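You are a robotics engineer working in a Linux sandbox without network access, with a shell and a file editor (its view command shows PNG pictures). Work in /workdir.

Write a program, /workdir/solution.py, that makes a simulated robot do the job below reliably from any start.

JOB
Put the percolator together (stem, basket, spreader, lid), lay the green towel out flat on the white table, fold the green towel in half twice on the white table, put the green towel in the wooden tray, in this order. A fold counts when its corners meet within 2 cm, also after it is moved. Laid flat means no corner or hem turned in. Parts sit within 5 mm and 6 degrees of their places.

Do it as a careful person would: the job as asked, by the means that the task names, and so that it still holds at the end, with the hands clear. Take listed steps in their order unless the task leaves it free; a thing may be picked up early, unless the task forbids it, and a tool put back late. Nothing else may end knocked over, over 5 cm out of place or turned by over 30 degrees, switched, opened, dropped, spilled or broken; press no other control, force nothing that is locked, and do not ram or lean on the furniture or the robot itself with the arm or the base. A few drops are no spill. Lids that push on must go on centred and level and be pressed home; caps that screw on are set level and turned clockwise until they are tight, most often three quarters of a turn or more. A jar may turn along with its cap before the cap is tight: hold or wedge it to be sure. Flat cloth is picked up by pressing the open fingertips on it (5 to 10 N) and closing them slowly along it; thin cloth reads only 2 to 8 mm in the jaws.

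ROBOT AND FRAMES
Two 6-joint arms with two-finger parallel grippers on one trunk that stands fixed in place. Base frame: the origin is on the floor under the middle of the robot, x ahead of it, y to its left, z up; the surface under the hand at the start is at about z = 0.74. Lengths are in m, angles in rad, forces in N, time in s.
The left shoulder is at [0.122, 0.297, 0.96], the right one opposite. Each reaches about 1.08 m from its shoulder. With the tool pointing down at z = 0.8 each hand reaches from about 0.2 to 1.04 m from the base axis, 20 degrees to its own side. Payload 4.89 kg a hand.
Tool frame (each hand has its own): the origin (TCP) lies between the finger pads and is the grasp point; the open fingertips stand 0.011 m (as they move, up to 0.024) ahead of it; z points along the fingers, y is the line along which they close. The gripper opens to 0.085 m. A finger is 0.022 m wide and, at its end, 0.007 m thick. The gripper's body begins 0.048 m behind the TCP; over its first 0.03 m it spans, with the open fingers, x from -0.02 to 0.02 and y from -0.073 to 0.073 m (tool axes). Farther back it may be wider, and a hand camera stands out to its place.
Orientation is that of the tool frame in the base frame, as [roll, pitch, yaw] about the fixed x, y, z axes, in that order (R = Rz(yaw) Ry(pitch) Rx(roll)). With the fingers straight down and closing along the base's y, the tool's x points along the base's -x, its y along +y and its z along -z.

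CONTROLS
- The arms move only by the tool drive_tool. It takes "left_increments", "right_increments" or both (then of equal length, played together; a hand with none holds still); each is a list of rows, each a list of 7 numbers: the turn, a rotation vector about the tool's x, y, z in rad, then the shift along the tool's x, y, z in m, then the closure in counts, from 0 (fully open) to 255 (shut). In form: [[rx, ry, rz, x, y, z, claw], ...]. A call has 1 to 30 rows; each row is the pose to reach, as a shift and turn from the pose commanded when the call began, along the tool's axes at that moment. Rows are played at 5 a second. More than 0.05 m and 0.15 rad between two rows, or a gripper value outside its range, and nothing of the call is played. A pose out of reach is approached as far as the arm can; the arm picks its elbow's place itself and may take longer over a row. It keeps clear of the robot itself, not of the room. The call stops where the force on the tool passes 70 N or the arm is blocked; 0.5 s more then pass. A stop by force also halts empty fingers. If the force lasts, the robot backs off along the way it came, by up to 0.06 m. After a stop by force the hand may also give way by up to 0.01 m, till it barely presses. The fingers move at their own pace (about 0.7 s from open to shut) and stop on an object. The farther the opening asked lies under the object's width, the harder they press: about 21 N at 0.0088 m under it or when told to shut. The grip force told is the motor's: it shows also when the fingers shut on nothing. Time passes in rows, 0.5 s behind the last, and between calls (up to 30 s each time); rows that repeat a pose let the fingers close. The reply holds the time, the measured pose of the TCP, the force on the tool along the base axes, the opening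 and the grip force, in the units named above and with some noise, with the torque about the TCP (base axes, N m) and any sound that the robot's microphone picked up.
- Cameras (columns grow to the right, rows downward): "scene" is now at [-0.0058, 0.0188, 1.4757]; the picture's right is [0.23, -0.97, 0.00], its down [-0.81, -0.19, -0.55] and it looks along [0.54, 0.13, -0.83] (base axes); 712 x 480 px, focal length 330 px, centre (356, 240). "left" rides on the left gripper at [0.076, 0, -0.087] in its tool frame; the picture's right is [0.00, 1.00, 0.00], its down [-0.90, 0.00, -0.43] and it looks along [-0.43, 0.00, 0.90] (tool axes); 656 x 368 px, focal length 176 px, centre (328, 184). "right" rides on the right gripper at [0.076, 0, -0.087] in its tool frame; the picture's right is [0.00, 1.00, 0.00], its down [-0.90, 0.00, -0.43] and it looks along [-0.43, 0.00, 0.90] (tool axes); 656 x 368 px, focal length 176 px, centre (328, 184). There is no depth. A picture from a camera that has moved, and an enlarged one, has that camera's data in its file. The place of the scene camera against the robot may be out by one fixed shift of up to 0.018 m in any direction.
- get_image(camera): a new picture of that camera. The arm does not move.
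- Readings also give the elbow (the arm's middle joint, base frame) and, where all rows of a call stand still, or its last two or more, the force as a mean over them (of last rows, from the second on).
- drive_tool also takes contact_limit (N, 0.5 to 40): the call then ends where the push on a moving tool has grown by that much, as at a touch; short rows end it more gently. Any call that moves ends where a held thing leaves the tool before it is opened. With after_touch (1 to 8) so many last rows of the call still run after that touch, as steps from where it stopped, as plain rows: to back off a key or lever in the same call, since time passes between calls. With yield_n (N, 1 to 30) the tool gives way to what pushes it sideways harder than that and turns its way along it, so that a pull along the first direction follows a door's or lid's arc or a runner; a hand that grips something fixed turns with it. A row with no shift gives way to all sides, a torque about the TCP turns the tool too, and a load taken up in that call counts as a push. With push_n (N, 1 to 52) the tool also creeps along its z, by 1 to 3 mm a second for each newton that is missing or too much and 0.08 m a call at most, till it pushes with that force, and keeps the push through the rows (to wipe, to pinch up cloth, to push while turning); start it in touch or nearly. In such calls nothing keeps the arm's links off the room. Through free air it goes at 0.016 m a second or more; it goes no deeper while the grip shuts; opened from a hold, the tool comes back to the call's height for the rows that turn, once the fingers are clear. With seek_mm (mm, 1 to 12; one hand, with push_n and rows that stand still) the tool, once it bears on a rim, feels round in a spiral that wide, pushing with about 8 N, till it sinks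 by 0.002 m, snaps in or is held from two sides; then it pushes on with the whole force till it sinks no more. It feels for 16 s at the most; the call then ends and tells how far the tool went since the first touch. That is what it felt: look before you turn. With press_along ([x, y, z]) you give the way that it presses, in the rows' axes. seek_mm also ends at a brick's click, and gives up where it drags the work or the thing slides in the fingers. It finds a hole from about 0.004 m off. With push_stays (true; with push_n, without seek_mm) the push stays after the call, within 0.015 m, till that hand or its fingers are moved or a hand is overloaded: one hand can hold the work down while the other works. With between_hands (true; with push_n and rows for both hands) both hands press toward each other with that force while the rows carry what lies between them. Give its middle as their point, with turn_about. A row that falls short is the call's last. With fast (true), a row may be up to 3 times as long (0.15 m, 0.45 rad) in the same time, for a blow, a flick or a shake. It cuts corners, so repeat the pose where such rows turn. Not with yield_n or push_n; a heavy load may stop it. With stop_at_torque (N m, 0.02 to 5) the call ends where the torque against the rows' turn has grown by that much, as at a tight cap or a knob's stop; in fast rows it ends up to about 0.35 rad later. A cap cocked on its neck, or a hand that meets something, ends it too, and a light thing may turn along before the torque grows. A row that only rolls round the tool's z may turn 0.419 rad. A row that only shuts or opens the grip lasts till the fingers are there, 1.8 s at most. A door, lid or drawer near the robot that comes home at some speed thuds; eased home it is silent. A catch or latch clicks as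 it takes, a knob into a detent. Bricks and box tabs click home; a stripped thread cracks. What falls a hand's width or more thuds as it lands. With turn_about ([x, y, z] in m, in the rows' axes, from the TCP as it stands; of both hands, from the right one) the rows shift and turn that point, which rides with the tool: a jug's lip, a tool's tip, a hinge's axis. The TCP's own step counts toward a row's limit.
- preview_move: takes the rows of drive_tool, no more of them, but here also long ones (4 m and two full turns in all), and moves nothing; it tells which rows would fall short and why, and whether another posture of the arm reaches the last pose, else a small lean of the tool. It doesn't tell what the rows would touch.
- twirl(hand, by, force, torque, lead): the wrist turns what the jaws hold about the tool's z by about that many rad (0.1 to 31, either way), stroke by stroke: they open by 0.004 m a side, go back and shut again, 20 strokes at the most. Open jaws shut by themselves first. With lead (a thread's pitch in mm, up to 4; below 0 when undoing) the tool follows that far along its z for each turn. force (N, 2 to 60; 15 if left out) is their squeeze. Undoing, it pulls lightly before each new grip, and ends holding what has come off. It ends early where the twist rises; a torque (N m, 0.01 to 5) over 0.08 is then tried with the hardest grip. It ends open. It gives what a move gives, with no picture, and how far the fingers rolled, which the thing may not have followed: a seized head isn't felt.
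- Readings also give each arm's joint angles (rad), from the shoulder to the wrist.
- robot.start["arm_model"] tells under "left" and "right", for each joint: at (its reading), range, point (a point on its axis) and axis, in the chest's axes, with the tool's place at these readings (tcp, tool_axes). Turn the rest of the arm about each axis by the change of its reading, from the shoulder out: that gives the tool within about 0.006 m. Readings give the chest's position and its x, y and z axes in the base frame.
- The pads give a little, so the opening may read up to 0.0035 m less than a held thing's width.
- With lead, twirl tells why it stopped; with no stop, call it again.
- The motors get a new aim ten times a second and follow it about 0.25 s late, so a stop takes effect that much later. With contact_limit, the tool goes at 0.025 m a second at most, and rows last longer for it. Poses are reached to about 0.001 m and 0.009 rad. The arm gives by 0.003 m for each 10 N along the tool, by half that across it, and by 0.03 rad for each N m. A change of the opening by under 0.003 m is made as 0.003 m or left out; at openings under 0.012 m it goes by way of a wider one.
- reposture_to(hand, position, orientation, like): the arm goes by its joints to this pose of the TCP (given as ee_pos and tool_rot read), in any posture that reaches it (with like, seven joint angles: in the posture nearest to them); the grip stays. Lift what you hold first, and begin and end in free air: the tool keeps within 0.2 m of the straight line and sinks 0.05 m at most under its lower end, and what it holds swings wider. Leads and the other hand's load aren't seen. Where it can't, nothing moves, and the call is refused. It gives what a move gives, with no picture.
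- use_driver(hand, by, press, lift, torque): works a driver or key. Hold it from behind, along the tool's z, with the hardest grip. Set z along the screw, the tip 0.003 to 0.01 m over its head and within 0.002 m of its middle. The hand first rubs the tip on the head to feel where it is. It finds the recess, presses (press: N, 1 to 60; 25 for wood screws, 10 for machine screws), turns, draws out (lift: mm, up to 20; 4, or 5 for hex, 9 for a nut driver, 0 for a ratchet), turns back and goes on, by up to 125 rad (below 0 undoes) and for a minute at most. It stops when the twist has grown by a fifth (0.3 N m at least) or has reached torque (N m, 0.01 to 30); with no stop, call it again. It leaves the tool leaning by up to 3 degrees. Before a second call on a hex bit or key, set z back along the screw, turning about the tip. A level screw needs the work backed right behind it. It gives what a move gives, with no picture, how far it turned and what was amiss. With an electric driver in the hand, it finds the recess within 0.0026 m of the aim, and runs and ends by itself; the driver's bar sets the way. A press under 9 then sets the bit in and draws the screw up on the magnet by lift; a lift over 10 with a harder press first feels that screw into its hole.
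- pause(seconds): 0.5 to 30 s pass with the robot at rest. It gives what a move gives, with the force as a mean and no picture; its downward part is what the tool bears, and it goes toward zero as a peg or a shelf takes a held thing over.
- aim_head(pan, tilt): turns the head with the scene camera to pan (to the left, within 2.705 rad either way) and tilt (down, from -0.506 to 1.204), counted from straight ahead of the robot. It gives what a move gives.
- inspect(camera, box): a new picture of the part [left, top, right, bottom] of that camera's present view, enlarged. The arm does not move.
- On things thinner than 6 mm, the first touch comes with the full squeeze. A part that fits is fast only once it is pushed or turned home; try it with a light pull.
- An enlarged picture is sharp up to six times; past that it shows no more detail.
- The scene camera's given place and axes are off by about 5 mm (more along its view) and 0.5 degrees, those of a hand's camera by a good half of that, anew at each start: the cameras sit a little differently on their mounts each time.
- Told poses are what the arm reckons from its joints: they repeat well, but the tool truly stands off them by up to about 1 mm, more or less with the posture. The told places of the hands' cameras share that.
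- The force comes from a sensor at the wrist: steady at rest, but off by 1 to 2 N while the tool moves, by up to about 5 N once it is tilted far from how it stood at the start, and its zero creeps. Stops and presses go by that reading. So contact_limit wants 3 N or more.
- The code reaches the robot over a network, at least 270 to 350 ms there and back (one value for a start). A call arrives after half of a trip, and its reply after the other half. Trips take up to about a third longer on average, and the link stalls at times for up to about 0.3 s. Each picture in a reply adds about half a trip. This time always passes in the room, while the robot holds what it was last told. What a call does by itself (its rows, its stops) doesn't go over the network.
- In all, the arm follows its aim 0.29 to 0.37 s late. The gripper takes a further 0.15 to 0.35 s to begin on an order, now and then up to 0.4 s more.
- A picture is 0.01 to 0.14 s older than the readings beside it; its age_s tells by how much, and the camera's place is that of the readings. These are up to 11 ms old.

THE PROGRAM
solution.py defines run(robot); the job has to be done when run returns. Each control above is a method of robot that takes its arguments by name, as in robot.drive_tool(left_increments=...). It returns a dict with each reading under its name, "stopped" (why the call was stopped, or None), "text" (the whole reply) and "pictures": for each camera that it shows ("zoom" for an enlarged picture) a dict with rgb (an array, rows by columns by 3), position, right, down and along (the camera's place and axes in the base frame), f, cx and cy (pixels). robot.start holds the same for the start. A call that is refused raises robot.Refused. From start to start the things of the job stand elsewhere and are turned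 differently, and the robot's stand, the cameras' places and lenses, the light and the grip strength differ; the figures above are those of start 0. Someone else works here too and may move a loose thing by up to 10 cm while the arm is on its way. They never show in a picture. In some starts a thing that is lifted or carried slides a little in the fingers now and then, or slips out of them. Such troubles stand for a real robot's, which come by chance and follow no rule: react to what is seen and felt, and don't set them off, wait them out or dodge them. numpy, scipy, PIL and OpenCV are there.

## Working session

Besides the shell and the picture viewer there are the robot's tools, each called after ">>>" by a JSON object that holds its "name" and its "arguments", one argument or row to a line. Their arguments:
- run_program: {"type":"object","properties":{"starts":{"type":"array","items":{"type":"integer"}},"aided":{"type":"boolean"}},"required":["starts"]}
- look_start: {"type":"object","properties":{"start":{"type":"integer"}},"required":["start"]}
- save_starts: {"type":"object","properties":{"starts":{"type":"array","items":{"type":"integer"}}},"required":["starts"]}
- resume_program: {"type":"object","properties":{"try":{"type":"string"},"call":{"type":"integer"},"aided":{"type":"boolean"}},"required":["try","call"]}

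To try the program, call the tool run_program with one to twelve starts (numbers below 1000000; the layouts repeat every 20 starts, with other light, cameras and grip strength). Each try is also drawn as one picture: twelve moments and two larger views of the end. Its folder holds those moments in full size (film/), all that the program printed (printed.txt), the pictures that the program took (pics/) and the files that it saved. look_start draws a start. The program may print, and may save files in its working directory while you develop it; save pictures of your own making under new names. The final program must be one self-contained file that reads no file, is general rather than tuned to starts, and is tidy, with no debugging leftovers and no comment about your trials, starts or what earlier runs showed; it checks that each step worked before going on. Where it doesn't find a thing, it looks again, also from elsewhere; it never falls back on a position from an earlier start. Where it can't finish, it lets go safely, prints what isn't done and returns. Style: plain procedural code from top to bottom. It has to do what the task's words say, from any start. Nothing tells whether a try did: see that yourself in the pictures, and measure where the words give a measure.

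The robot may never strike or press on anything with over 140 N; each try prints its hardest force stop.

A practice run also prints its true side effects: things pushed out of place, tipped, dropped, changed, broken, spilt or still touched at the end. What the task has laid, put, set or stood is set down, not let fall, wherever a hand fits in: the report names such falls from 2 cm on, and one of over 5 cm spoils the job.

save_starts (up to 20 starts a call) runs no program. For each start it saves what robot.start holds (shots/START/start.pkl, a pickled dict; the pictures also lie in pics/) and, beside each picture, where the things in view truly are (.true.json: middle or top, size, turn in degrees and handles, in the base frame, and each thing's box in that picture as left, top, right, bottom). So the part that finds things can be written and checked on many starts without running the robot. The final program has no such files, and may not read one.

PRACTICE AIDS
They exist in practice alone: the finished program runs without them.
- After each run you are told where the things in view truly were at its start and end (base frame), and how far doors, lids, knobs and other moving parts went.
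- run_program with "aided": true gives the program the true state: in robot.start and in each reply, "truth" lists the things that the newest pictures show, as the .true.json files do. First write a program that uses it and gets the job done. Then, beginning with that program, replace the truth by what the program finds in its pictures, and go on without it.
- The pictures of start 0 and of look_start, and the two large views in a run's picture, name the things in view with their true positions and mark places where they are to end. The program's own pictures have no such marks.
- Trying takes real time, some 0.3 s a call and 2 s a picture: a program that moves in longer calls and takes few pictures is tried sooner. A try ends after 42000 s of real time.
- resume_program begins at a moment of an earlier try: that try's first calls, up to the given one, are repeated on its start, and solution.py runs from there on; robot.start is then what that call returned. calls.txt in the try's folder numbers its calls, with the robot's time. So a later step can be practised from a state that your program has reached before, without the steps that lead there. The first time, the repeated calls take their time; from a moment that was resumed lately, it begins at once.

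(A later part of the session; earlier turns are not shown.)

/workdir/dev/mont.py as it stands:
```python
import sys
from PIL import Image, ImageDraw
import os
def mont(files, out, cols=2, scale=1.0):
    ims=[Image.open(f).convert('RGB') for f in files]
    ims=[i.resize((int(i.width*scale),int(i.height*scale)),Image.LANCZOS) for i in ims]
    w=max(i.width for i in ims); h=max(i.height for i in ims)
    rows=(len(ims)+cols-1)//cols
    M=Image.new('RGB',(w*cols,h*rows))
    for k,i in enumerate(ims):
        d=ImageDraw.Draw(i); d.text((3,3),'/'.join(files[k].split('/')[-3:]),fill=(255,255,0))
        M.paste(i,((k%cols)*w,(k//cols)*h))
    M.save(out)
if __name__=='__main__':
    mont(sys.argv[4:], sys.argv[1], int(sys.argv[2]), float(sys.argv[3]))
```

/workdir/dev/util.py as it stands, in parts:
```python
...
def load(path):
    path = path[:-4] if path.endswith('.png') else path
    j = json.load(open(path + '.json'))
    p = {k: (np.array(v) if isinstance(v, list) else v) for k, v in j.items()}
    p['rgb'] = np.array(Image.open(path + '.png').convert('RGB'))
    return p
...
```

```bash
cd /workdir && cat src/g_fold.py; cat src/z_run.py; cat dev/r1.py; cat dev/r2.py
```

```text
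# ---------------------------------------------------------------- folding the towel and putting it away
# For a fold both hands pinch the middle line and lift it, so that the two halves hang evenly, and lay them down together.

FOLDS = ({'span': 0.225, 'pinches': ((0.045, 7), (0.06, 10)), 'thick': 0.0012, 'hang': 0.208, 'last': 0.008, 'back': 0.0, 'size': (SHORT, LONG / 2)},
         {'span': 0.16, 'pinches': ((0.052, 12), (0.06, 14)), 'thick': 0.0028, 'hang': 0.118, 'last': 0.016, 'back': 0.8, 'size': (LONG / 2, SHORT / 2)})


def find_pack(cloth):
    """The rectangle that folded cloth covers, longer side first, with the 'most' that it measures either way."""
    middle, sides, angle = cv2.minAreaRect(cloth['points'].astype(np.float32))
    turn = math.radians(angle) + QUARTER * (sides[0] < sides[1])
    local, corners = (cloth['points'] - middle) @ np.array([heading(turn), perp(heading(turn))]).T, []
    for signs in np.array([[-1, -1], [1, -1], [1, 1], [-1, 1]]):
        a, b = (local * signs).T
        corners.append(placed(signs * [a[b > b.max() - 0.06].max(), b[a > a.max() - 0.06].max()], np.array([*middle, turn])))
    sides = np.roll(corners, -1, 0) - corners
    lengths = np.linalg.norm(sides, axis=1).reshape(2, 2)
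    dbg_pack(corners, lengths, cloth['spread'])
    return {'at': np.mean(corners, 0), 'turn': bearing(sides[1] - sides[3]) - QUARTER, 'size': lengths.mean(0), 'most': lengths.max(0)}


def across_the_table(middles, way):
    return 0.5 * np.linalg.norm(middles - S['middle'], axis=1) + 0.5 * abs(math.cos(way)) + 0.1 * math.sin(way) + 0.1


def fold_hold(box, span):
    """The best hold on the line that halves this rectangle's longer side, its poses, and how well they can be reached."""
    options = []
    for way in wrap(box['turn'] + np.array([0, np.pi])):
        for yaws in ((-1, 1), (1, 1), (-1, -1)):
            hold = {'way': way, 'middle': box['at'], 'hands': {h: (SIDE[h] * span / 2, yaw * QUARTER) for h, yaw in zip(HANDS, yaws)}}
            poses = holding(hold, box['at'], 0.005, way, 0)
            options.append((fit_for(poses) - 0.1 * (yaws[0] == yaws[1]), way, poses))
    return max(options, key=lambda o: o[0])


def fold(cloth, box, how):
    """Folds the cloth in half. Gives the new map and rectangle, with the way that the fold's 'spine' faces, or None."""
    for _ in range(3):
        worth, way, poses = fold_hold(box, how['span'])
        dbg('FOLD', worth, way, box['at'])
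        if worth < -0.25:
            shift(box, S['middle'], box['turn'] - wrap(2 * box['turn']) / 2, 0.03)
        elif take_hold(poses, cloth, how['pinches'], how['thick']):
            break
        let_lie()
        cloth = look_at_towel()
        box = find_pack(cloth)
    else:
        return None
    hold = present_hold(HANDS, way)
    way = lay([hold, reverse(hold)], how['hang'], how['size'][0], across_the_table, how['last'], how['back'])
    dbg_pinched(HANDS)
    if way is None:
        return None
    if how['back']:
        slip_off(HANDS, way)
    else:
        open_out({h: heading(way) for h in HANDS}, 0.03)
    cloth = look_at_towel(how['last'] / 2)
    pack = dict(find_pack(cloth), spine=way)
    return (cloth, pack) if is_folded(cloth, pack, how['size']) else None


def is_folded(cloth, pack, size):
    """Whether the layers lie on each other: then they cover a rectangle of this size, and no more."""
    return np.all(pack['most'] < np.add(size, [0.012, 0.009])) and np.all(pack['size'] > np.subtract(size, 0.03)) and cloth['spread'] * LONG * SHORT > 0.8 * np.prod(pack['size'])


def look_at_tray():
    """Finds the tray anew, and gives the dye map of what lies in and round it."""
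    for z in (1.06, 1.2):
        park('left')
        bring({'right': camera_over('right', S['tray']['at'] - [0.03, 0], z, 0, room_beside)})
        pic = picture('right', np.append(S['tray']['at'], TABLE), z - 0.82)
        maps = mosaic([pic], S['tray']['at'], (0.7, 0.7), 0.003, TRAY_RIM)
        tray = find_rectangle(maps, TRAY_SIZE, S['tray']['turn'] + np.radians(np.arange(-30, 31, 2)), maps['tint'] < -0.1)
        dbg('  tray', tray['score'], tray['at'] - S['tray']['at'], tray['turn'] - S['tray']['turn'])
        if tray['score'] > 0.4:
            S['tray'] = tray
            return dye_map([pic], TABLE + 0.012)
    raise Unfinished('the tray was not found again')


def carry_to_tray(cloth, pack):
    """Takes the folded towel by its spine and draws it over the tray's long rim. True if it was laid down in there."""
    way = pack['turn'] + math.copysign(QUARTER, math.sin(pack['spine'] - pack['turn']))
    lead, inward = pack['size'][1] / 2 - 0.018, wrap(2 * S['tray']['turn']) / 2 - QUARTER
    way, entry = inward + wrap(way - inward), S['tray']['at'] - 0.28 * heading(inward)
    ways = np.interp(np.arange(7), [0, 5], [way, inward])
    steps = [(pack['at'] + t * (entry - pack['at']) + lead * heading(w), min(0.03, 0.006 + 0.15 * t), w) for t, w in zip((0, 0.1, 0.2, 0.35, 0.5, 0.7, 1), ways)]
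    steps += [(S['tray']['at'] - s * heading(inward), height, inward) for s, height in ((0.16, 0.06), (0.1, 0.066), (0.05, 0.058), (0.0, 0.04), (-0.058, 0.032))]
    paths = [[pointing(xy, height, w + yaw, -0.8 * heading(w)) for xy, height, w in steps] for yaw in (QUARTER, -QUARTER, 3 * QUARTER)]
    keys = max(paths, key=lambda path: min(0.02, *(room('right', q) for q in path)))
    dbg('CARRY', way, inward, min(room_beside('right', q) for q in keys))
    closing = [(shifted(jaws_over(keys[0], w), 0.7 * w * heading(way)), w) for w in (0.05, 0.04, 0.03, 0.022, 0.015, 0, 0)]
    before = closing[0][0]
    if not bring({'right': shifted(before, 0.09 * UP)}) or not still_there('right', cloth, steps[0][0]):
        return False
    move({'right': shifted(before, 0.01 * UP)}, width=0.05, step=0.03)
    move({'right': shifted(before, -0.004 * UP)}, step=0.002, contact_limit=3)
    dbg('  touched', here('right')[2] - before[2], S['last']['right_force'])
    play({'right': [(shifted(q, (here('right')[2] - before[2] + 0.001) * UP), w) for q, w in closing]})
    dbg('  jaws %.4f' % opening('right'), S['last']['right_force'])
    dbg_snap('right', 'shut')
    arrived = has_cloth('right') and move({'right': keys[1:7]}, step=0.03, turn=0.1) and has_cloth('right')
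    dbg_scene('turned')
    arrived = arrived and move({'right': keys[7:]}, step=0.025) and has_cloth('right')
    dbg_snap('right', 'in')
    slip_off(['right'], bearing(-here('right')[4:]))
    return arrived


def put_away(cloth, pack):
    """Puts the folded towel in the tray. True once it is seen to lie in there, still folded."""
    look_at_tray()
    for _ in range(3):
        if carry_to_tray(cloth, pack):
            cloth = look_at_tray()
            if len(cloth['points']) < 500:
                return False
            return inset(S['tray'], cloth['points']).min() > 0.005 and is_folded(cloth, find_pack(cloth), FOLDS[1]['size'])
        cloth = look_at_towel(FOLDS[1]['last'] / 2)
        pack = dict(pack, **find_pack(cloth))
        if not is_folded(cloth, pack, FOLDS[1]['size']):
            break
        park('left')
    return False
def run(robot):
    begin(robot)
    survey()
    park('right')
    assemble()


def run(robot):
    begin(robot)
    survey()
    park('right')
    assemble()
    find_work_place()
    variant = int(1000 * robot.start['right_ee_pos'][0]) % 2
    dbg('middle', S['middle'], 'variant', variant)
    FOLDS[1]['pinches'] = ((0.052, 12, (12, 2)[variant]), (0.06, 14))
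    state = lay_flat()
    dbg_towel('FLAT')
    for how in FOLDS:
        state = state and fold(*state, how)
        S['more'] = True
    dbg('RESULT', state and put_away(*state))


def run(robot):
    restore(robot)
    S['more'] = True
    cloth = look_at_towel()
    state = fold(cloth, find_pack(cloth), FOLDS[1])
    dbg('RESULT', state and put_away(*state))
```

```bash
cd /workdir && cat src/f_flatten.py; cat src/d_cloth_seeing.py
```

```text
# ---------------------------------------------------------------- laying the towel flat

INSET_ALONG, INSET_ACROSS = 0.032, 0.011  # where a corner is pinched: along one hem, and in from it


def find_work_place():
    """Notes the middle of the bare lane between the board and the tray."""
    edges = [S[k]['at'][1] - side * np.abs(heading(S[k]['turn'])[::-1]) @ S[k]['size'] / 2 for k, side in (('board', 1), ('tray', -1))]
    S['middle'] = np.array([max(0.55, S['table']['at'][0] - 0.15), np.mean(edges)])


def look_at_towel(height=0.002):
    """The dye map from both hands' cameras, side by side over the work place."""
    for z, radius in ((1.1, 0.22), (1.2, 0.5)):
        spots = {h: S['middle'] + [0.03, SIDE[h] * 0.12] for h in HANDS}
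        bring({h: camera_over(h, spots[h], z, SIDE[h] * QUARTER) for h in HANDS})
        cloth = dye_map([picture(h, np.append(spots[h] + [0, SIDE[h] * 0.04], TABLE), radius) for h in HANDS], TABLE + height)
        if len(cloth['points']) > 1500:
            return cloth
    raise Unfinished('the towel was not found on the table')


def still_there(hand, cloth, xy):
    """Whether the cloth under the hand still lies as it did in the map."""
    now = dye_map([picture(hand, np.append(xy, TABLE), 0.1)])
    patch = xy + np.mgrid[-0.06:0.06:41j, -0.06:0.06:41j].T
    seen = (dye_at(now, patch, 'known') > 0.99) & (dye_at(cloth, patch, 'known') > 0.99)
    new = dye_at(now, patch)[seen]
    alike = max((new * old).sum() / (0.5 * (new * new + old * old).sum() + 1e-6) for old in (dye_at(cloth, patch + d)[seen] for d in 0.003 * np.mgrid[-1:2, -1:2].reshape(2, -1).T))
    dbg('  still there', alike, seen.mean())
    return alike > 0.75


def corner_pinches(hand, corner, held):
    """The poses for pinching a corner so that it can hang by this hem: the jaws close along the other one."""
    along, across = corner['hems'][1 - held], corner['hems'][held]
    xy = corner['at'] + INSET_ALONG * along + INSET_ACROSS * across
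    yaws = wrap(bearing(along) + QUARTER * np.array([-1, 1]))
    return [reaching(hand, xy, 0.005, yaw, 0.14) for yaw in yaws]


def fit_for(poses):
    """How well these pinching poses can be reached: zero at best."""
    clear = min(clear_of_things(q[:2]) for q in poses.values())
    return 20 * min(0, margin(poses) - 0.015) + 10 * np.clip(clear - 0.035, -0.03, 0) - 0.02 * sum(abs(q[3] - SIDE[h] * 0.5) for h, q in poses.items())


def take_hold(poses, cloth=None, pinches=((0.045, 7), (0.06, 10)), thick=0.0012):
    """Pinches at these poses; with a map, only if the cloth still lies so. True if the hands then hold cloth."""
    for width, *press in pinches:
        if not bring({h: at_height(q, TABLE + 0.11) for h, q in poses.items()}):
            return False
        if cloth and not all(still_there(h, cloth, q[:2]) for h, q in poses.items()):
            return False
        pinch(poses, width, *press)
        move({h: shifted(here(h), 0.012 * UP) for h in poses})
        dbg_pinched(poses)
        poses, cloth = {h: q for h, q in poses.items() if opening(h) < thick}, None
        if not poses:
            return True
        move({h: here(h) for h in poses}, width=width, hold=1)
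    return False


def other(hand):
    return HANDS[hand == 'left']


def trail_out(hand, way):
    """Lets the towel hang from one hand, and draws it out on the table for the other one."""
    base = np.array([0.06, -0.42 * SIDE[hand]])

    def wish(middles, way):
        far = [np.linalg.norm(middles + s * heading(way) - base, axis=1) for s in (-0.25, 0.0)]
        return 10 * np.maximum(0, np.maximum(*far) - 0.82) + 10 * np.maximum(0, 0.36 - far[0]) + 0.3 * (1 - SIDE[hand] * math.sin(way))
    return lay([present_hold([hand], way)], 0.5, 0.2, wish, 0.015)


def in_the_middle(middles, way):
    return 0.5 * np.linalg.norm(middles - S['middle'], axis=1) + 0.1 * abs(math.sin(way)) + 0.1 * math.cos(way) + 0.1


def hang_out(outward):
    """With a corner in each hand, draws the towel taut and lays it down. outward gives each hand's yaw counted
    from its corner's point. Gives the way that it was laid, or None."""
    line = unit(tip('left')[:2] - tip('right')[:2])
    hold = present_hold(HANDS, bearing(line) - QUARTER)
    hold['hands'] = {h: (beside, yaw + np.clip(wrap(bearing(SIDE[h] * line) + outward[h] - here(h)[3]), -0.8, 0.8)) for h, (beside, yaw) in hold['hands'].items()}
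    hold, span = stretch(hold)
    if not has_cloth(*HANDS):
        return None
    return lay([hold, reverse(hold)], (LONG if span < 0.32 else SHORT) - 0.045, span + 0.03, in_the_middle)


def open_by_corners(cloth, corners):
    """Takes the towel hand over hand. Drawn out by any point, it trails a corner; laid down by these two, it trails that corner's neighbours.
    Gives the way that it was last laid, or None."""
    corners = corners[:3] + [far_tip(cloth, S['middle'] + 0.5 * heading(a)) for a in np.arange(4) * QUARTER]
    tries = [(h, c, q) for h in HANDS for c in corners for held in (0, 1) for q in corner_pinches(h, c, held)]
    hand, corner, q = max(tries, key=lambda t: t[1]['score'] + fit_for({t[0]: t[2]}) + 0.05 * SIDE[t[0]] * (t[2][1] - S['middle'][1]))
    park(other(hand))
    outward = {hand: q[3] - bearing(-sum(corner['hems']))}
    way = trail_out(hand, bearing(-sum(corner['hems']))) if take_hold({hand: q}) else None
    for last in (False, True):
        if way is None:
            return None
        held, hand = tip(hand)[:2], other(hand)
        spot = (held + tip(hand)[:2]) / 2 - 0.16 * heading(way) if last else held - 0.36 * heading(way)
        if last:
            open_out({hand: heading(way)}, 0.045)
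        bring({hand: camera_over(hand, spot, 1.1, SIDE[hand] * QUARTER, room_beside)})
        cloth = dye_map([picture(hand, np.append(spot, TABLE), 0.24)])
        if len(cloth['points']) < 500:
            return None
        end = far_tip(cloth, spot + 2 * heading(way) if last else held)
        corners = [c for c in find_corners(cloth) if apart(c['at'], end['at']) < 0.025 or last and (held - c['at']) @ heading(way) > 0.1 and apart(c['at'], held) > 0.19]
        dbg_corners(cloth, corners + [end])
        tries = [(c, q) for c in corners + [end] for q in corner_pinches(hand, c, int(np.argmax(c['hems'] @ (held - c['at']))))]
        corner, q = max(tries, key=lambda t: t[0]['score'] + fit_for({hand: t[1]}))
        outward[hand] = q[3] - bearing(-sum(corner['hems']))
        way = hang_out(outward) if take_hold({hand: q}) else None
    if way is not None:
        open_out({h: heading(way) for h in HANDS}, 0.045)
    return way


def spread_out(cloth):
    """Lays the towel down anew, by the corners of a hem if one lies open. Gives the way that it was laid, or None."""
    corners, tries = find_corners(cloth), []
    dbg_corners(cloth, corners)
    for a, b, size in open_hems(corners):
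        for ends in (HANDS, HANDS[::-1]):
            tries += [(min(a['score'], b['score']) + fit_for(dict(zip(ends, (qa, qb)))), dict(zip(ends, (qa, qb))), size, bearing(b['at'] - a['at']) - QUARTER)
                      for qa in corner_pinches(ends[0], a, 0) for qb in corner_pinches(ends[1], b, 1)]
    worth, poses, size, way = max(tries, key=lambda t: t[0], default=(0, 0, 0, 0))
    dbg('  by hem', worth, size, way)
    if worth < 0.5 or cloth['spread'] < 0.58:
        return open_by_corners(cloth, corners)
    if not take_hold(poses, cloth):
        return None
    hold = present_hold(HANDS, way)
    hold['hands'] = {h: (math.copysign(size / 2 - INSET_ACROSS - 0.006, beside), np.pi * (yaw // np.pi) + QUARTER) for h, (beside, yaw) in hold['hands'].items()}
    way = lay([hold], LONG + SHORT - size - 0.048, size, in_the_middle)
    if way is not None:
        open_out({h: heading(way) for h in HANDS}, 0.045)
    return way


def comb(sheet, way, overhang):
    """Slides the hem that faces this way out over the table's edge and back, which opens what is turned under."""
    side = round((way - sheet['turn']) / QUARTER)
    turn = sheet['turn'] + wrap(S['table']['turn'] + np.pi - sheet['turn'] - side * QUARTER)
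    edge = S['middle'] - [inset(dict(S['table'], size=[TABLE_SIZE[0], 9]), S['middle']), 0]
    out = edge + [sheet['size'][side % 2] / 2 - overhang, 0]
    if abs(turn - sheet['turn']) > 0.3:
        sheet = shift(sheet, S['middle'], turn, 0.05)
    if sheet:
        slide(sheet, [[*S['middle'], turn], [*out, turn], [*S['middle'], turn]], 0.045)


def smooth(sheet):
    """Strokes each corner outward, so that a tip that is turned over or stands up is laid down."""
    corners = sheet['rim'][:, 0]
    for i, corner in enumerate(corners):
        out = unit(unit(corner - corners[i - 1]) + unit(corner - corners[i - 3]))
        yaws = wrap(bearing(out) + QUARTER * np.array([-1, 1]))
        hand, yaw = max(((h, yaw) for h in HANDS for yaw in yaws), key=lambda t: min(room(t[0], pose(corner, TABLE + SHUT, t[1])), 0.05) + 0.02 * SIDE[t[0]] * out[1] - 0.002 * abs(t[1]))
        stroke = [(-0.045, 0.02), (-0.04, 0.003), (0.02, 0.003), (0.02, 0.05)]
        if sheet['flaws'][i, 0] > 1:
            stroke[:0] = [(-0.055, 0.02), (-0.05, 0.003), (-0.02, 0.003), (-0.005, 0.008), (0.015, 0.008), (0.015, 0.03)]
        keys = [reaching(hand, corner + s * out, height, yaw, 0.14) for s, height in stroke]
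        if min(room_beside(hand, q) for q in keys) < 0.03:
            park(other(hand))
        if min(room_beside(hand, q) for q in keys) > 0 and clear_of_things(corner + 0.02 * out) > 0.02 and bring({hand: at_height(keys[0], TABLE + 0.08)}, 0.0):
            move({hand: keys}, step=0.012)
            dbg_scene('smoothed')


def lay_flat():
    """Works on the towel till it lies flat with nothing turned in. Gives its map and its rectangle."""
    laid, smoothed = None, False
    for attempt in range(9):
        cloth = look_at_towel()
        dbg('LOOK', attempt, '#%d' % S['n'], 'spread', cloth['spread'])
        sheet = fit_sheet(cloth)
        if cloth['spread'] < (0.88 if laid is None else 0.7):
            laid, smoothed = spread_out(cloth), False
            put_down()
        elif laid is not None:
            comb(sheet, laid, 0.06 if cloth['spread'] > 0.9 else 0.13)
            laid = None
        elif not smoothed:
            smooth(sheet)
            smoothed = True
        elif sheet['flaws'].max() > 1:
            flaws = sheet['flaws'] * (sheet['flaws'] > 1)
            ways = sheet['turn'] + QUARTER * np.arange(-1, 3)
            comb(sheet, ways[np.argmax(flaws.sum(1) + np.roll(flaws[:, 0], -1) - 0.3 * np.cos(ways))], 0.06)
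            smoothed = False
        else:
            return cloth, sheet
    raise Unfinished('the towel does not lie flat')


# ---------------------------------------------------------------- seeing the towel
# The towel is checked. Along two of its hems runs the edge of a green stripe; the other two are white.

LONG, SHORT, PERIOD, STRIPE = 0.459, 0.301, 0.04, 0.017
GREEN_HEM, WHITE_HEM = -0.003, 0.02  # from such a hem to the middle of the nearest stripe
CELL = 0.002


def clear_of_things(xy):
    """How far points lie inside the bare part of the table."""
    return np.minimum(inset(S['table'], xy), -np.maximum(inset(S['board'], xy), inset(S['tray'], xy)))


def dye_map(pics, z=TABLE + 0.002):
    """A map of the towel's dye, each cell from the camera most nearly over it: 0 for white, 0.6 in a stripe, 1 where stripes cross."""
    dye, slant = 0.0, np.inf
    for pic in pics:
        rgb, seen, xy = plan_view(pic, S['table']['at'], TABLE_SIZE, CELL, z)
        seen &= inset(S['board'], xy) < -0.008
        r, g, b = np.log(rgb + 6).transpose(2, 0, 1)
        hue = 1.6 * g - r - 0.6 * b
        hue = np.maximum(seen * (hue - np.median(hue[seen] if seen.any() else hue)), -0.03).astype(np.float32)
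        ground = cv2.blur(cv2.morphologyEx(cv2.blur(hue, (5, 5)), cv2.MORPH_OPEN, np.ones((27, 27))), (15, 15))
        here_slant = np.where(seen, np.linalg.norm(xy - pic['position'][:2], axis=2), np.inf)
        dye, slant = np.where(here_slant < slant, hue - ground, dye), np.minimum(here_slant, slant)
    full = max(0.4, np.percentile(dye[dye > 0.1], 90)) if np.any(dye > 0.1) else 1.0
    dye = np.interp(dye / full, [0.06, 0.18, 0.35, 0.85], [0, 0.6, 0.7, 1]).astype(np.float32)
    _, patch = cv2.connectedComponents(cv2.dilate((dye > 0.4).astype(np.uint8), np.ones((11, 11))))
    crossings = np.bincount(patch[dye > 0.9], minlength=patch.max() + 1)
    dye *= crossings[patch] > max(30, 0.1 * crossings.max())
    covered = cv2.morphologyEx((dye > 0.35).astype(np.uint8), cv2.MORPH_CLOSE, cv2.getStructuringElement(cv2.MORPH_ELLIPSE, (19, 19)))
    return {'dye': dye, 'known': np.isfinite(slant), 'xy': xy, 'points': xy[dye > 0.45], 'spread': covered.sum() * CELL ** 2 / (LONG * SHORT)}


def dye_at(cloth, xy, layer='dye'):
    return sample(np.asarray(cloth[layer], np.float32), ((xy - cloth['xy'][0, 0]) / CELL + 0.5)[..., ::-1])


def weave(a, b, firsts):
    """The dye at distances a and b inside two hems."""
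    sa, sb = [np.clip((STRIPE / 2 - np.abs((t - first + PERIOD / 2) % PERIOD - PERIOD / 2)) / 0.004 + 0.5, 0, 1) for t, first in zip((a, b), firsts)]
    return (np.clip(np.minimum(a, b) / 0.004 + 0.5, 0, 1) * (0.6 * (sa + sb) - 0.2 * sa * sb)).astype(np.float32)


def find_corners(cloth, least=0.55):
    """Corners that lie open on the table, best first. Seen from a corner, the cloth lies left of its first hem."""
    points = cloth['points']
    if len(points) < 20:
        return []
    t = np.arange(-14, 29) * CELL
    a, b = np.meshgrid(t, t, indexing='ij')
    weight = (np.exp(-(a * a + b * b) / (2 * 0.03 ** 2)) * np.where(np.minimum(a, b) < 0, 2, 1)).astype(np.float32)
    models = [weave(a, b, (i, j)) for i in (GREEN_HEM, WHITE_HEM) for j in (GREEN_HEM, WHITE_HEM)]
    rough = []
    for turn in np.radians(np.arange(0, 360, 6)):
        U = np.array([heading(turn), perp(heading(turn))])
        spans = [np.arange(along.min() - 0.06, along.max() + 0.07, CELL) for along in (points @ U.T).T]
        grid = np.dstack(np.meshgrid(*spans, indexing='ij')) @ U
        dye = dye_at(cloth, grid)
        power = cv2.matchTemplate(dye * dye, weight, cv2.TM_CCORR)
        for kind, model in enumerate(models):
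            score = (2 * cv2.matchTemplate(dye, weight * model, cv2.TM_CCORR) - power) / (weight * model ** 2).sum()
            rows, cols = np.nonzero((score == cv2.dilate(score, np.ones((15, 15)))) & (score > 0.25))
            rough += [(score[r, c], kind, grid[r + 14, c + 14], turn) for r, c in zip(rows, cols)]
    tried, found = [], []
    for rigid, kind, at, turn in sorted(rough, key=lambda r: -r[0]):
        if len(tried) < 30 and all(k != kind or apart(at, p) > 0.012 for k, p in tried):
            tried.append((kind, at))
            scale = np.sqrt(weight / (weight * models[kind] ** 2).sum())

            def misses(x):
                u, v = x[4] * heading(x[2]), x[5] * heading(x[3])
                gaps = scale * (dye_at(cloth, at + 0.03 * x[:2] + a[..., None] * u + b[..., None] * v) - models[kind])
                return np.append(gaps, 0.35 * np.array([x[3] - x[2] - QUARTER, x[4] - 1, x[5] - 1, 2 * max(0, x[4] - 1), 2 * max(0, x[5] - 1)]))
            best = least_squares(lambda x: misses(x + [-1, -1, turn - 1, turn + QUARTER - 1, 0, 0]), np.ones(6), diff_step=0.02, max_nfev=12)
            x = best.x + [-1, -1, turn - 1, turn + QUARTER - 1, 0, 0]
            found.append({'at': at + 0.03 * x[:2], 'hems': [heading(x[2]), heading(x[3])], 'score': 0.6 * (1 - 2 * best.cost) + 0.4 * rigid, 'fit': rigid, 'kind': kind})
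    corners = []
    for corner in sorted(found, key=lambda c: -c['score']):
        seen = dye_at(cloth, corner['at'] + 0.015 * np.mgrid[-1:2, -1:2].T, 'known').mean() > 0.85
        if seen and corner['score'] > least and all(apart(corner['at'], c['at']) > 0.035 for c in corners):
            corners.append(corner)
    return corners


def far_tip(cloth, origin):
    """The cloth's farthest end from a point, told like a corner; for where no corner lies open."""
    points = cloth['points']
    end = points[np.linalg.norm(points - origin, axis=1).argmax()]
    inward = bearing(points[np.linalg.norm(points - end, axis=1) < 0.06].mean(0) - end)
    return {'at': end, 'hems': [heading(inward - 0.4), heading(inward + 0.4)], 'score': 0.5}


def open_hems(corners):
    """The pairs of corners with a whole hem between them, each with that hem's length."""
    pairs = [(a, b, b['at'] - a['at']) for a in corners for b in corners]
    return [(a, b, size) for a, b, d in pairs for size in (LONG, SHORT)
            if -0.045 < np.linalg.norm(d) - size < 0.015 and min(a['hems'][0] @ unit(d), -b['hems'][1] @ unit(d)) > 0.92]


def soft(image, width):
    return cv2.GaussianBlur(np.asarray(image, np.float32), (0, 0), width / CELL)


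def fit_sheet(cloth):
    """Lays the whole towel's weave onto the map. Gives its rectangle, with its 'rim' (the hems, counter-clockwise and a long
    one first, as twenty points each from the corner on) and the 'flaws' at these points: over 1 where something is turned in."""
    a, b = np.meshgrid(*[np.arange(-0.02, size + 0.021, CELL) for size in (LONG, SHORT)], indexing='ij')
    within = np.clip(np.minimum(LONG - a, SHORT - b) / 0.004 + 0.5, 0, 1).astype(np.float32)
    middle, _, rough = cv2.minAreaRect(cloth['points'].astype(np.float32))
    wide = np.dstack(np.meshgrid(*[np.arange(-0.08, size + 0.081, CELL) - size / 2 for size in (LONG, SHORT)], indexing='ij'))
    models, best = [within * weave(a, b, (i, j)) for i in (GREEN_HEM, LONG - GREEN_HEM) for j in (GREEN_HEM, SHORT - GREEN_HEM)], (-1,)
    for turn in np.radians(rough + np.add.outer([0, 90], np.arange(-12, 13, 2))).ravel():
        U = np.array([heading(turn), perp(heading(turn))])
        grid = middle + 0.985 * wide @ U
        for model in models:
            _, score, _, (col, row) = cv2.minMaxLoc(cv2.matchTemplate(dye_at(cloth, grid), model, cv2.TM_CCOEFF_NORMED))
            best = max(best, (score, model, U, grid[row:row + a.shape[0], col:col + a.shape[1]]), key=lambda t: t[0])
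    _, model, U, place = best
    slopes = np.gradient(soft(model, 0.004), CELL)
    for width in np.geomspace(0.07, 0.018, 16):
        gap = soft(model - dye_at(cloth, place), 0.004)
        place = place + np.dstack([soft(g * gap, width) / (soft(g * g, width) + 60) for g in slopes]) @ U
    dye = dye_at(cloth, place)
    found = np.minimum(cv2.dilate(dye, np.ones((3, 3))), model)
    ends = np.array([[0, 0], [LONG, 0], [LONG, SHORT], [0, SHORT]])
    rim = ends[:, None] + np.linspace(0, 1, 21)[:-1, None] * (np.roll(ends, -1, 0) - ends)[:, None]
    cells = ((rim + 0.02) / CELL + 0.5)[..., ::-1]
    tips, hems = [sample(1 - (soft(found, width) + 0.005) / (soft(model, width) + 0.005), cells) for width in (0.006, 0.011)]
    rim = sample(place.astype(np.float32), cells)
    short = np.array([LONG, SHORT] * 2) - np.linalg.norm(np.roll(rim[:, 0], -1, 0) - rim[:, 0], axis=1)
    flaws = np.maximum(hems / 0.55, np.maximum(short, np.roll(short, 1))[:, None] / 0.034 * (np.arange(20) == 0))
    flaws[:, 0] = np.maximum(flaws[:, 0], tips[:, 0] / 0.42)
    dbg_sheet(rim, tips, hems, short)
    return {'at': rim[::2, 10].mean(0), 'turn': bearing(rim[2, 10] - rim[0, 10]) - QUARTER, 'size': np.array([LONG, SHORT]), 'rim': rim, 'flaws': flaws}
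```

```bash
cd /workdir && cat dev/debug.py; cat dev/l.sh dev/flog.sh dev/build.py dev/sub.py; ls runs | tail -30
```

```text
import pickle, time, traceback
np.set_printoptions(precision=4, suppress=True, linewidth=200, legacy='1.25')
_T0 = time.time()
NAMES = {'pot': 'percolator pot', 'stem': 'pump stem', 'basket': 'coffee basket', 'spreader': 'spreader disc', 'lid': 'percolator lid'}
def _fmt(a):
    if isinstance(a, (float, np.floating)): return '%.3f' % a
    if isinstance(a, (tuple, list)): return '(' + ' '.join(_fmt(x) for x in a) + ')'
    return str(a)
def dbg(*a):
    with open('log.txt', 'a') as f:
        f.write('%3d %4.0f ' % (S.get('calls', 0), S['last'].get('clock', 0)) + ' '.join(_fmt(x) for x in a) + '\n')
def truth():
    return S.get('truth', {})
def dbg_picture(pic):
    S['n'] = S.get('n', 0) + 1
    pickle.dump({'pic': pic, 'truth': truth(), 'asked': dict(S['asked']), 'call': S.get('calls', 0), 'S': {k: S[k] for k in ('table', 'board', 'tray', 'mount', 'pot') if k in S}}, open('shot%03d.pkl' % S['n'], 'wb'))
def dbg_part(tag, name, place, share):
    t = truth().get(NAMES[name])
    e = ''
    if t:
        e = 'err %s tilt %.1f/%d' % (np.round(1000 * (point_on(place, PARTS[name]['top'] / 2) - t['centre'] + ([0.0105, 0, 0] if name == 'pot' else 0)), 1), math.degrees(math.atan(np.hypot(*place[3:5]))), t['tilt'])
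    dbg(tag, name, '#%d' % S['n'], place[:5], share, e)
def dbg_furniture():
    S.setdefault('furn', {}).update({k: v for k, v in truth().items() if k in FURN.values()})
    dbg('furniture', *[(k, S[k]['score'], S[k]['at'], S[k]['turn'], 'err', np.round(1000 * (S[k]['at'] - S['furn'][n].get('top', S['furn'][n].get('centre'))[:2])) if n in S['furn'] else '?') for k, n in FURN.items()])
def dbg_scene(tag):
    if not S.get('peek', True): return
    r = S['robot'].inspect(camera='scene', box=[200, 40, 620, 323])
    S['k'] = S.get('k', 0) + 1
    cv2.imwrite('peek%02d_%s.png' % (S['k'], tag), r['pictures']['zoom']['rgb'][..., ::-1])
    dbg_towel('    peek%02d %s' % (S['k'], tag))
def dbg_towel(tag):
    t = truth().get('green towel')
    if t:
        C = np.array(t['own_corners'])
        dbg(tag, str(np.round(C * 1000).astype(int).tolist()).replace(' ', ''), 'open', t['lies_open'], 'top', t['top_z'], 'd01,02,03,12,13,23', [int(1000 * apart(C[i], C[j])) for i in range(4) for j in range(i + 1, 4)])
def dbg_corners(cloth, corners):
    t = truth().get('green towel')
    C = np.array(t['own_corners'])[:, :2] if t else np.zeros((1, 2))
    dbg('  corners #%d' % S['n'], *['%.2f k%d c%d:%d' % (c['score'], c.get('kind', 9), np.linalg.norm(C - c['at'], axis=1).argmin(), 1000 * np.linalg.norm(C - c['at'], axis=1).min()) for c in corners[:6]])
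    dbg_towel('    truth')
def dbg_sheet(rim, tips, hems, short):
    t = truth().get('green towel')
    C = np.array(t['own_corners']) if t else np.zeros((4, 3))
    d = np.linalg.norm(rim[:, :1] - C[None, :, :2], axis=2)
    dbg('  sheet', ' '.join('c%d:%2d z%2d b%.2f h%.2f s%2d |' % (d[i].argmin(), 1000 * d[i].min(), 1000 * C[d[i].argmin(), 2] - 740, tips[i, 0], hems[i].max(), 1000 * short[i]) for i in range(4)), t and t['lies_open'], t and t['top_z'])
def dbg_pack(corners, lengths, spread):
    dbg('  pack #%d' % S['n'], np.round(lengths.T.ravel() * 1000), 'fill', spread * LONG * SHORT / np.prod(lengths.mean(0)))
    dbg_towel('    truth')
def dbg_snap(hand, tag):
    snap(hand, tip(hand), 0.09, tag)
def dbg_pinched(hands):
    dbg('  pinched', *[(h, here(h)[:4], '%.4f' % opening(h), '%.0f' % S['last'][h + '_grip_force']) for h in hands])
    if S.get('more'):
        picture('left', tip('left'), 0.05); dbg_towel('   ')
FURN = {'table': 'white table', 'board': 'draining board', 'tray': 'linen tray'}
class _Spy:
    def __init__(self, robot):
        self._r = robot; self.start = robot.start; self.Refused = robot.Refused
    def __getattr__(self, k):
        f = getattr(self._r, k)
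        def g(**kw):
            r = f(**kw)
            S['calls'] = S.get('calls', 0) + 1
            t = r.get('truth')
            if t and r.get('pictures'):
                S['truth'] = {o['name']: o for o in (t['things'] if isinstance(t, dict) else t)}
            return r
        return g
def _safe(f):
    def g(*a, **k):
        try: return f(*a, **k)
        except Exception: dbg('DBG FAILED', traceback.format_exc()[-200:])
    return g
for _k in [k for k in globals() if k.startswith('dbg_')]: globals()[_k] = _safe(globals()[_k])
_run = run
def run(robot):
    try:
        _run(_Spy(robot))
    except Exception:
        dbg(traceback.format_exc())
        print(traceback.format_exc()[-400:])
    dbg('real time %.0f' % (time.time() - _T0))
def restore(robot):
    S.update(robot=robot, lens={}, mount={h: np.zeros(6) for h in HANDS})
    S['last'] = robot.pause(seconds=0.5)
    S['asked'] = {h: measured(h) for h in HANDS}
    S['width'] = {h: opening(h) if opening(h) > 0.012 else 0.0 for h in HANDS}
    for h in HANDS:
        pic, q = robot.get_image(camera=h)['pictures'][h], measured(h)
        R = axes(q)
        S['lens'][h] = dict(pic, position=R.T @ (pic['position'] - q[:3]), **{k: R.T @ pic[k] for k in ('right', 'down', 'along')})
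    S.update(S0); S['assembled'] = True
    find_work_place()
def true_corners():
    return np.array(truth()['green towel']['own_corners'])
def snap(hand, at, radius, tag):
    p = picture(hand, np.asarray(at, float), radius)
    S['k'] = S.get('k', 0) + 1
    cv2.imwrite('peek%02d_%s.png' % (S['k'], tag), p['rgb'][..., ::-1])
    dbg_towel('    peek%02d %s' % (S['k'], tag))
#!/bin/bash
# l.sh [cols scale]: log and peeks of the newest run
d=$(ls -d /workdir/runs/* | tail -1); echo $d
sed 's/ d01,02,03,12,13,23//; s/^ *//; s/  */ /g' $d/log.txt | grep -v "${DROP:-still there}" | cut -c1-170
ls $d/peek* >/dev/null 2>&1 && python3 /workdir/dev/mont.py /workdir/tmp/a.png ${1:-3} ${2:-0.55} $d/peek*
#!/bin/bash
# flog.sh NNN 'starts' from-pattern [drop]
for s in $2; do echo "== $s"; sed -n "/$3/,\$p" /workdir/runs/$1_start$s/log.txt | grep -v "still there 0.9\|slack\|peek.. taut\|force on the tool changed\|^  File\|^    [~_a-z]\|${4:-XXXX}" | sed 's/ d01,02,03,12,13,23//; s/^ *//; s/  */ /g; s/; the commanded.*//; s/\(left\|right\) \[[^]]*\]/\1/g' | cut -c1-${W:-150}; done
"""build.py dev|final [run file] [shot file for S0]"""
import sys, glob, re, pickle
import numpy as np
files = sorted(glob.glob('/workdir/src/[a-y]_*.py')) + [sys.argv[2] if len(sys.argv) > 2 else '/workdir/src/z_run.py']
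s = ''.join(open(f).read() for f in files)
if sys.argv[1] == 'dev':
    s += open('/workdir/dev/debug.py').read()
    if len(sys.argv) > 3:
        np.set_printoptions(legacy='1.25')
        s += '\nfrom numpy import array\nS0 = ' + repr(pickle.load(open(sys.argv[3], 'rb'))['S']) + '\n'
else:
    s = ''.join(l for l in s.splitlines(True) if not re.match(r'\s*dbg(_\w+)?\(', l))
compile(s, 'solution.py', 'exec')
open('/workdir/solution.py', 'w').write(s)
print(len(s.splitlines()), 'lines')
def sub(f,*pairs):
    s=open(f).read()
    for a,b in zip(pairs[::2],pairs[1::2]):
        assert a in s,(f,a)
        s=s.replace(a,b)
    open(f,'w').write(s)
def redef(f,name,text):
    import re
    s=open(f).read(); a=s.index('def %s('%name); m=re.search(r'\n\n\n',s[a:]); b=a+m.end() if m else len(s)
    open(f,'w').write(s[:a]+((text.strip('\n')+('\n\n\n' if m else '\n')) if text else '')+s[b:])
046_start24
047_start21
047_start23
047_start24
047_start27
047_start28
047_start31
048_start31
049_start31
050_start31
051_start31
052_start31
053_start31
054_start31
055_start31
056_start31
057_start31
058_start31
059_start31
060_start31
061_start40
061_start41
061_start42
061_start43
061_start45
061_start46
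061_start49
061_start50
061_start53
061_start55
```

```bash
cd /workdir && ls runs/061_start45 runs/061_start45/film | head -120; dev/flog.sh 061 "45" FLAT
```

```text
runs/061_start45:
calls.txt
film
film.png
log.txt
peek01_hanging.png
peek02_laid.png
peek03_slack.png
peek04_taut.png
peek05_hanging.png
peek06_laid.png
peek07_slack.png
peek08_taut.png
peek09_hanging.png
peek10_laid.png
peek11_smoothed.png
peek12_smoothed.png
peek13_hanging.png
peek14_laid.png
peek15_hanging.png
peek16_laid.png
peek17_shut.png
peek18_turned.png
peek19_in.png
pics
printed.txt
shot001.pkl
shot002.pkl
shot003.pkl
shot004.pkl
shot005.pkl
shot006.pkl
shot007.pkl
shot008.pkl
shot009.pkl
shot010.pkl
shot011.pkl
shot012.pkl
shot013.pkl
shot014.pkl
shot015.pkl
shot016.pkl
shot017.pkl
shot018.pkl
shot019.pkl
shot020.pkl
shot021.pkl
shot022.pkl
shot023.pkl
shot024.pkl
shot025.pkl
shot026.pkl
shot027.pkl
shot028.pkl
shot029.pkl
shot030.pkl
shot031.pkl
shot032.pkl
shot033.pkl
shot034.pkl
shot035.pkl
shot036.pkl
shot037.pkl
shot038.pkl
shot039.pkl
shot040.pkl
shot041.pkl
shot042.pkl
shot043.pkl
shot044.pkl
shot045.pkl
shot046.pkl
shot047.pkl
shot048.pkl
shot049.pkl
shot050.pkl
shot051.pkl
shot052.pkl
shot053.pkl
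shot054.pkl
shot055.pkl
shot056.pkl
shot057.pkl
shot058.pkl
shot059.pkl
shot060.pkl
shot061.pkl
shot062.pkl
shot063.pkl
solution.py

runs/061_start45/film:
00_0s.png
01_31s.png
02_56s.png
03_85s.png
04_111s.png
05_139s.png
06_176s.png
07_223s.png
08_284s.png
09_358s.png
10_452s.png
11_538s.png
== 45
195 410 FLAT [[771,-54,747],[322,-62,741],[320,230,741],[774,239,741]] open 1.000 top 0.748 (449 533 293 292 543 454)
195 410 FOLD -0.083 0.005 [0.5466 0.0886]
202 426 pinched (left 0.0025 19) (right 0.0025 19)
203 428 pinched (left 0.0025 19) (right 0.0025 19)
203 428 lay 0.068 end [ 0.575 -0.02 ] way 4.712 margin 0.029
205 434 peek13 hanging [[719,313,765],[724,276,763],[432,288,758],[433,310,757]] open 0.070 top 0.990 (37 288 286 292 293 22)
207 440 peek14 laid [[720,191,746],[725,189,743],[430,185,741],[425,191,742]] open 0.480 top 0.764 (6 290 295 295 300 7)
207 440 pinched (left 0.0021 19) (right 0.0021 18)
214 454 pack #51 [292. 294. 222. 222.] fill 0.992
214 454 truth [[720,192,747],[725,189,743],[430,186,741],[425,192,742]] open 0.490 top 0.754 (7 290 295 295 300 7)
214 454 FOLD -0.083 0.005 [0.576 0.0815]
221 472 pinched (left 0.0112 19) (right 0.0032 22)
222 472 [[700,194,746],[706,191,743],[450,185,741],[445,190,742]] open 0.430 top 0.763 (7 250 255 256 261 7)
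223 474 pinched (left 0.0112 19) (right 0.0032 22)
224 474 [[698,195,747],[706,191,743],[446,180,741],[441,185,742]] open 0.430 top 0.767 (9 252 257 260 265 7)
224 474 lay 0.742 end [ 0.55 -0.04] way -1.309 margin 0.026
226 481 peek15 hanging [[618,164,765],[555,70,741],[541,195,742],[579,206,752]] open 0.160 top 0.895 (115 86 58 125 138 40)
228 485 peek16 laid [[636,96,741],[563,17,741],[517,147,741],[616,110,745]] open 0.290 top 0.775 (107 129 24 137 107 105)
228 485 pinched (left 0.0084 12) (right 0.0032 22)
229 485 [[636,96,741],[563,17,741],[517,147,741],[616,110,745]] open 0.290 top 0.775 (107 129 24 137 107 105)
231 490 stopped: short left hand out of reach, approached as far as the arm can: row 5 (row 5: joint 3 at its end (1 is at the shoulder); short by 0.0
232 491 stopped: short left hand out of reach, approached as far as the arm can: row 2 (row 2: joint 3 at its end (1 is at the shoulder); short by 0.0
236 500 pack #58 [235. 196. 156. 154.] fill 1.142
236 500 truth [[637,94,741],[562,17,741],[517,148,741],[616,108,744]] open 0.300 top 0.774 (107 131 25 138 105 106)
239 510 tray 0.951 [ 0.003 -0.003] -0.035
239 510 CARRY -1.053 -1.449 0.265
241 513 still there 0.832 0.879
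243 518 touched -0.002 (-1.700 -0.100 0.100)
244 520 jaws 0.0025 (-2.000 -0.100 1.900)
245 520 peek17 shut [[636,95,741],[562,18,741],[517,150,741],[615,110,742]] open 0.300 top 0.774 (106 131 25 139 106 105)
247 524 peek18 turned [[672,33,741],[596,-38,741],[552,94,741],[653,42,741]] open 0.300 top 0.776 (104 134 21 139 98 113)
249 528 peek19 in [[728,-252,746],[632,-180,741],[621,-176,777],[715,-245,747]] open 0.320 top 0.789 (120 134 14 37 105 120)
254 537 tray 0.605 [0. 0.] 0.000
254 537 RESULT False
254 537 real time 1987
```

```bash
cd /workdir && cat src/b_seeing.py | sed -n 1,110p; python3 - <<'E'
import pickle
d=pickle.load(open('runs/061_start45/shot040.pkl','rb'))
print(d['truth'].get('green towel'))
E
```

```text
# ---------------------------------------------------------------- pictures

def project(pic, points):
    d = np.asarray(points, float) - pic['position']
    depth = np.maximum(d @ pic['along'], 0.01)
    return np.stack([pic['cx'] + pic['f'] * (d @ pic['right']) / depth, pic['cy'] + pic['f'] * (d @ pic['down']) / depth], -1)


def remounted(pic, mount):
    """The picture with its camera shifted and turned by a correction given in the camera's own axes."""
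    A = np.array([pic['right'], pic['down'], pic['along']]).T
    right, down, along = (A @ Rot.from_rotvec(mount[3:]).as_matrix()).T
    return dict(pic, position=pic['position'] + A @ mount[:3], right=right, down=down, along=along)


def picture(hand, centre=None, radius=0.0):
    """A picture from a hand's camera: whole, or enlarged to what lies within radius of a point."""
    if centre is None:
        pic = S['robot'].get_image(camera=hand)['pictures'][hand]
    else:
        q, lens = measured(hand), S['lens'][hand]
        R, size = axes(q), np.array(lens['rgb'].shape[1::-1], float)
        camera = dict(lens, position=q[:3] + R @ lens['position'], **{k: R @ lens[k] for k in ('right', 'down', 'along')})
        uv = project(camera, [centre + radius * np.append(heading(a), 0) for a in np.arange(12) * np.pi / 6])
        low, high = np.clip([uv.min(0), uv.max(0)], 0, size)
        half = size / 2 * np.clip(((high - low) / size).max(), 1 / 5, 0.99)
        middle = np.clip((low + high) / 2, half, size - half)
        pic = S['robot'].inspect(camera=hand, box=[int(v) for v in (*(middle - half), *(middle + half))])['pictures']['zoom']
    pic = remounted(dict(pic, position=np.asarray(pic['position'])), S['mount'][hand])
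    dbg_picture(pic)
    return pic


def camera_over(hand, xy, z, yaw, free=room):
    """The pose that puts the hand's camera over a point, or as near to that as the arm has room for."""
    return within_reach(hand, pose(np.asarray(xy) + 0.076 * heading(yaw), z, yaw), free)


def sample(image, uv):
    uv = np.asarray(uv - 0.5, np.float32)
    return cv2.remap(image, uv[..., 0], uv[..., 1], cv2.INTER_LINEAR)


def open_view(pic, uv):
    """Which of these points lie in the picture and clear of the hand's own open fingers."""
    h, w = pic['rgb'].shape[:2]
    side, down = np.abs(uv[..., 0] - pic['cx']) / pic['f'], (uv[..., 1] - pic['cy']) / pic['f']
    hand = (down > 0.1) & (side < 0.55 + 1.25 * (down - 0.1)) & ((side > 0.27) | (down > 0.53))
    return (uv[..., 0] > 1) & (uv[..., 0] < w - 1) & (uv[..., 1] > 1) & (uv[..., 1] < h - 1) & ~hand


def plan_view(pic, middle, size, cell, z, turn=0.0):
    """A picture laid onto a level plane, rows along heading(turn): its colours, what of it is seen, and each cell's place."""
    a, b = [(np.arange(n) - (n - 1) / 2) * cell for n in np.round(np.array(size) / cell).astype(int)]
    xy = middle + a[:, None, None] * heading(turn) + b[None, :, None] * perp(heading(turn))
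    uv = np.clip(project(pic, np.dstack([xy, np.full(xy.shape[:2], z)])), -9, 9999)
    blur = max(0.4, 0.4 * pic['f'] * cell / (pic['position'][2] - z))
    return sample(cv2.GaussianBlur(pic['rgb'].astype(np.float32), (0, 0), blur), uv), open_view(pic, uv), xy


def mosaic(pics, middle, size, cell, z):
    """Maps of a level plane, mostly from the camera that looks most straight down: 'edges' (complex numbers that
    turn twice as fast as the edge does), 'tint' (greener than red, beside the table) and 'holes' (dark spots)."""
    maps, total = {'edges': 0, 'tint': 0, 'holes': 0}, 0.02
    for pic in pics:
        rgb, seen, xy = plan_view(pic, middle, size, cell, z)
        if not seen.any():
            continue
        tone = np.log(rgb + 40)
        slope = (cv2.Sobel(tone, cv2.CV_32F, 0, 1) + 1j * cv2.Sobel(tone, cv2.CV_32F, 1, 0)) / 8
        slant = np.linalg.norm(xy - pic['position'][:2], axis=2) / (pic['position'][2] - z)
        weight = cv2.erode(seen.astype(np.uint8), np.ones((5, 5))) / (1 + slant ** 2) ** 3
        hue, grey = tone[..., 1] - tone[..., 0], cv2.blur(tone.mean(2), (3, 3))
        maps['edges'] += weight * (slope * slope).sum(2) / ((np.abs(slope) ** 2).sum(2) + 0.02 ** 2)
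        maps['tint'] += weight * (hue - np.median(hue[seen]))
        maps['holes'] += weight * (cv2.morphologyEx(grey, cv2.MORPH_CLOSE, np.ones((7, 7))) - grey)
        total += weight
    return {'xy': xy, 'cell': cell, **{k: m / total for k, m in maps.items()}}


# ---------------------------------------------------------------- finding shapes by their edges
# A shape is its edges' points and tangents in its own frame. Its place is
# [x, y, z of its base, slope of its axis toward x, toward y, turn about the axis].

def circles(*rings):
    """The shape made of level circles, each given as (radius, height)."""
    points, tangents = [], []
    for radius, height in rings:
        a = np.linspace(0, 2 * np.pi, int(16 + 1600 * radius), endpoint=False)
        points.append(np.stack([radius * np.cos(a), radius * np.sin(a), height + 0 * a], 1))
        tangents.append(np.stack([-np.sin(a), np.cos(a), 0 * a], 1))
    return np.concatenate(points), np.concatenate(tangents)


def rectangle(size):
    """The shape made of a level rectangle's sides, without their ends."""
    t, (x, y) = np.linspace(-0.45, 0.45, 60)[:, None], np.eye(3)[:2]
    sides = [(s * a * (a[:2] @ size) / 2 + t * b * (b[:2] @ size), b + 0 * t) for a, b in ((x, y), (y, x)) for s in (1, -1)]
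    return tuple(np.concatenate(part) for part in zip(*sides))


def axes_at(place):
    z = unit([place[3], place[4], 1.0])
    x = unit(np.cross([0, 1, 0], z))
    return np.array([x, np.cross(z, x), z]).T @ Rot.from_euler('z', place[5]).as_matrix()


def shape_scores(maps, shape, turn=0.0):
    """For every cell of a mosaic, how well the shape centred there lies on the edges."""
    points, tangents = [(part[:, :2] @ [1, 1j]) * np.exp(1j * turn) for part in shape]
{'name': 'green towel', 'centre': [0.695, 0.143, 0.75], 'corners': [[0.497, -0.022, 0.741], [0.627, -0.045, 0.747], [0.864, 0.301, 0.755], [0.783, 0.316, 0.755]], 'top_z': 0.776, 'own_corners': [[0.729, 0.159, 0.742], [0.497, -0.022, 0.741], [0.65, 0.108, 0.741], [0.861, 0.304, 0.741]], 'lies_open': 0.56}
```

```bash
cd /workdir && python3 dev/mont.py tmp/a.png 4 0.5 runs/061_start43/peek*{hanging,laid,shut,in}.png 2>&1 | tail -1; ls runs/061_start43/peek* | tail -8; python3 dev/mont.py tmp/a.png 4 0.55 $(for s in 43 46 53; do ls runs/061_start$s/peek* | tail -7 | head -4; done)
```

```text
runs/061_start43/peek18_smoothed.png
runs/061_start43/peek19_hanging.png
runs/061_start43/peek20_laid.png
runs/061_start43/peek21_hanging.png
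runs/061_start43/peek22_laid.png
runs/061_start43/peek23_shut.png
runs/061_start43/peek24_turned.png
runs/061_start43/peek25_in.png
```

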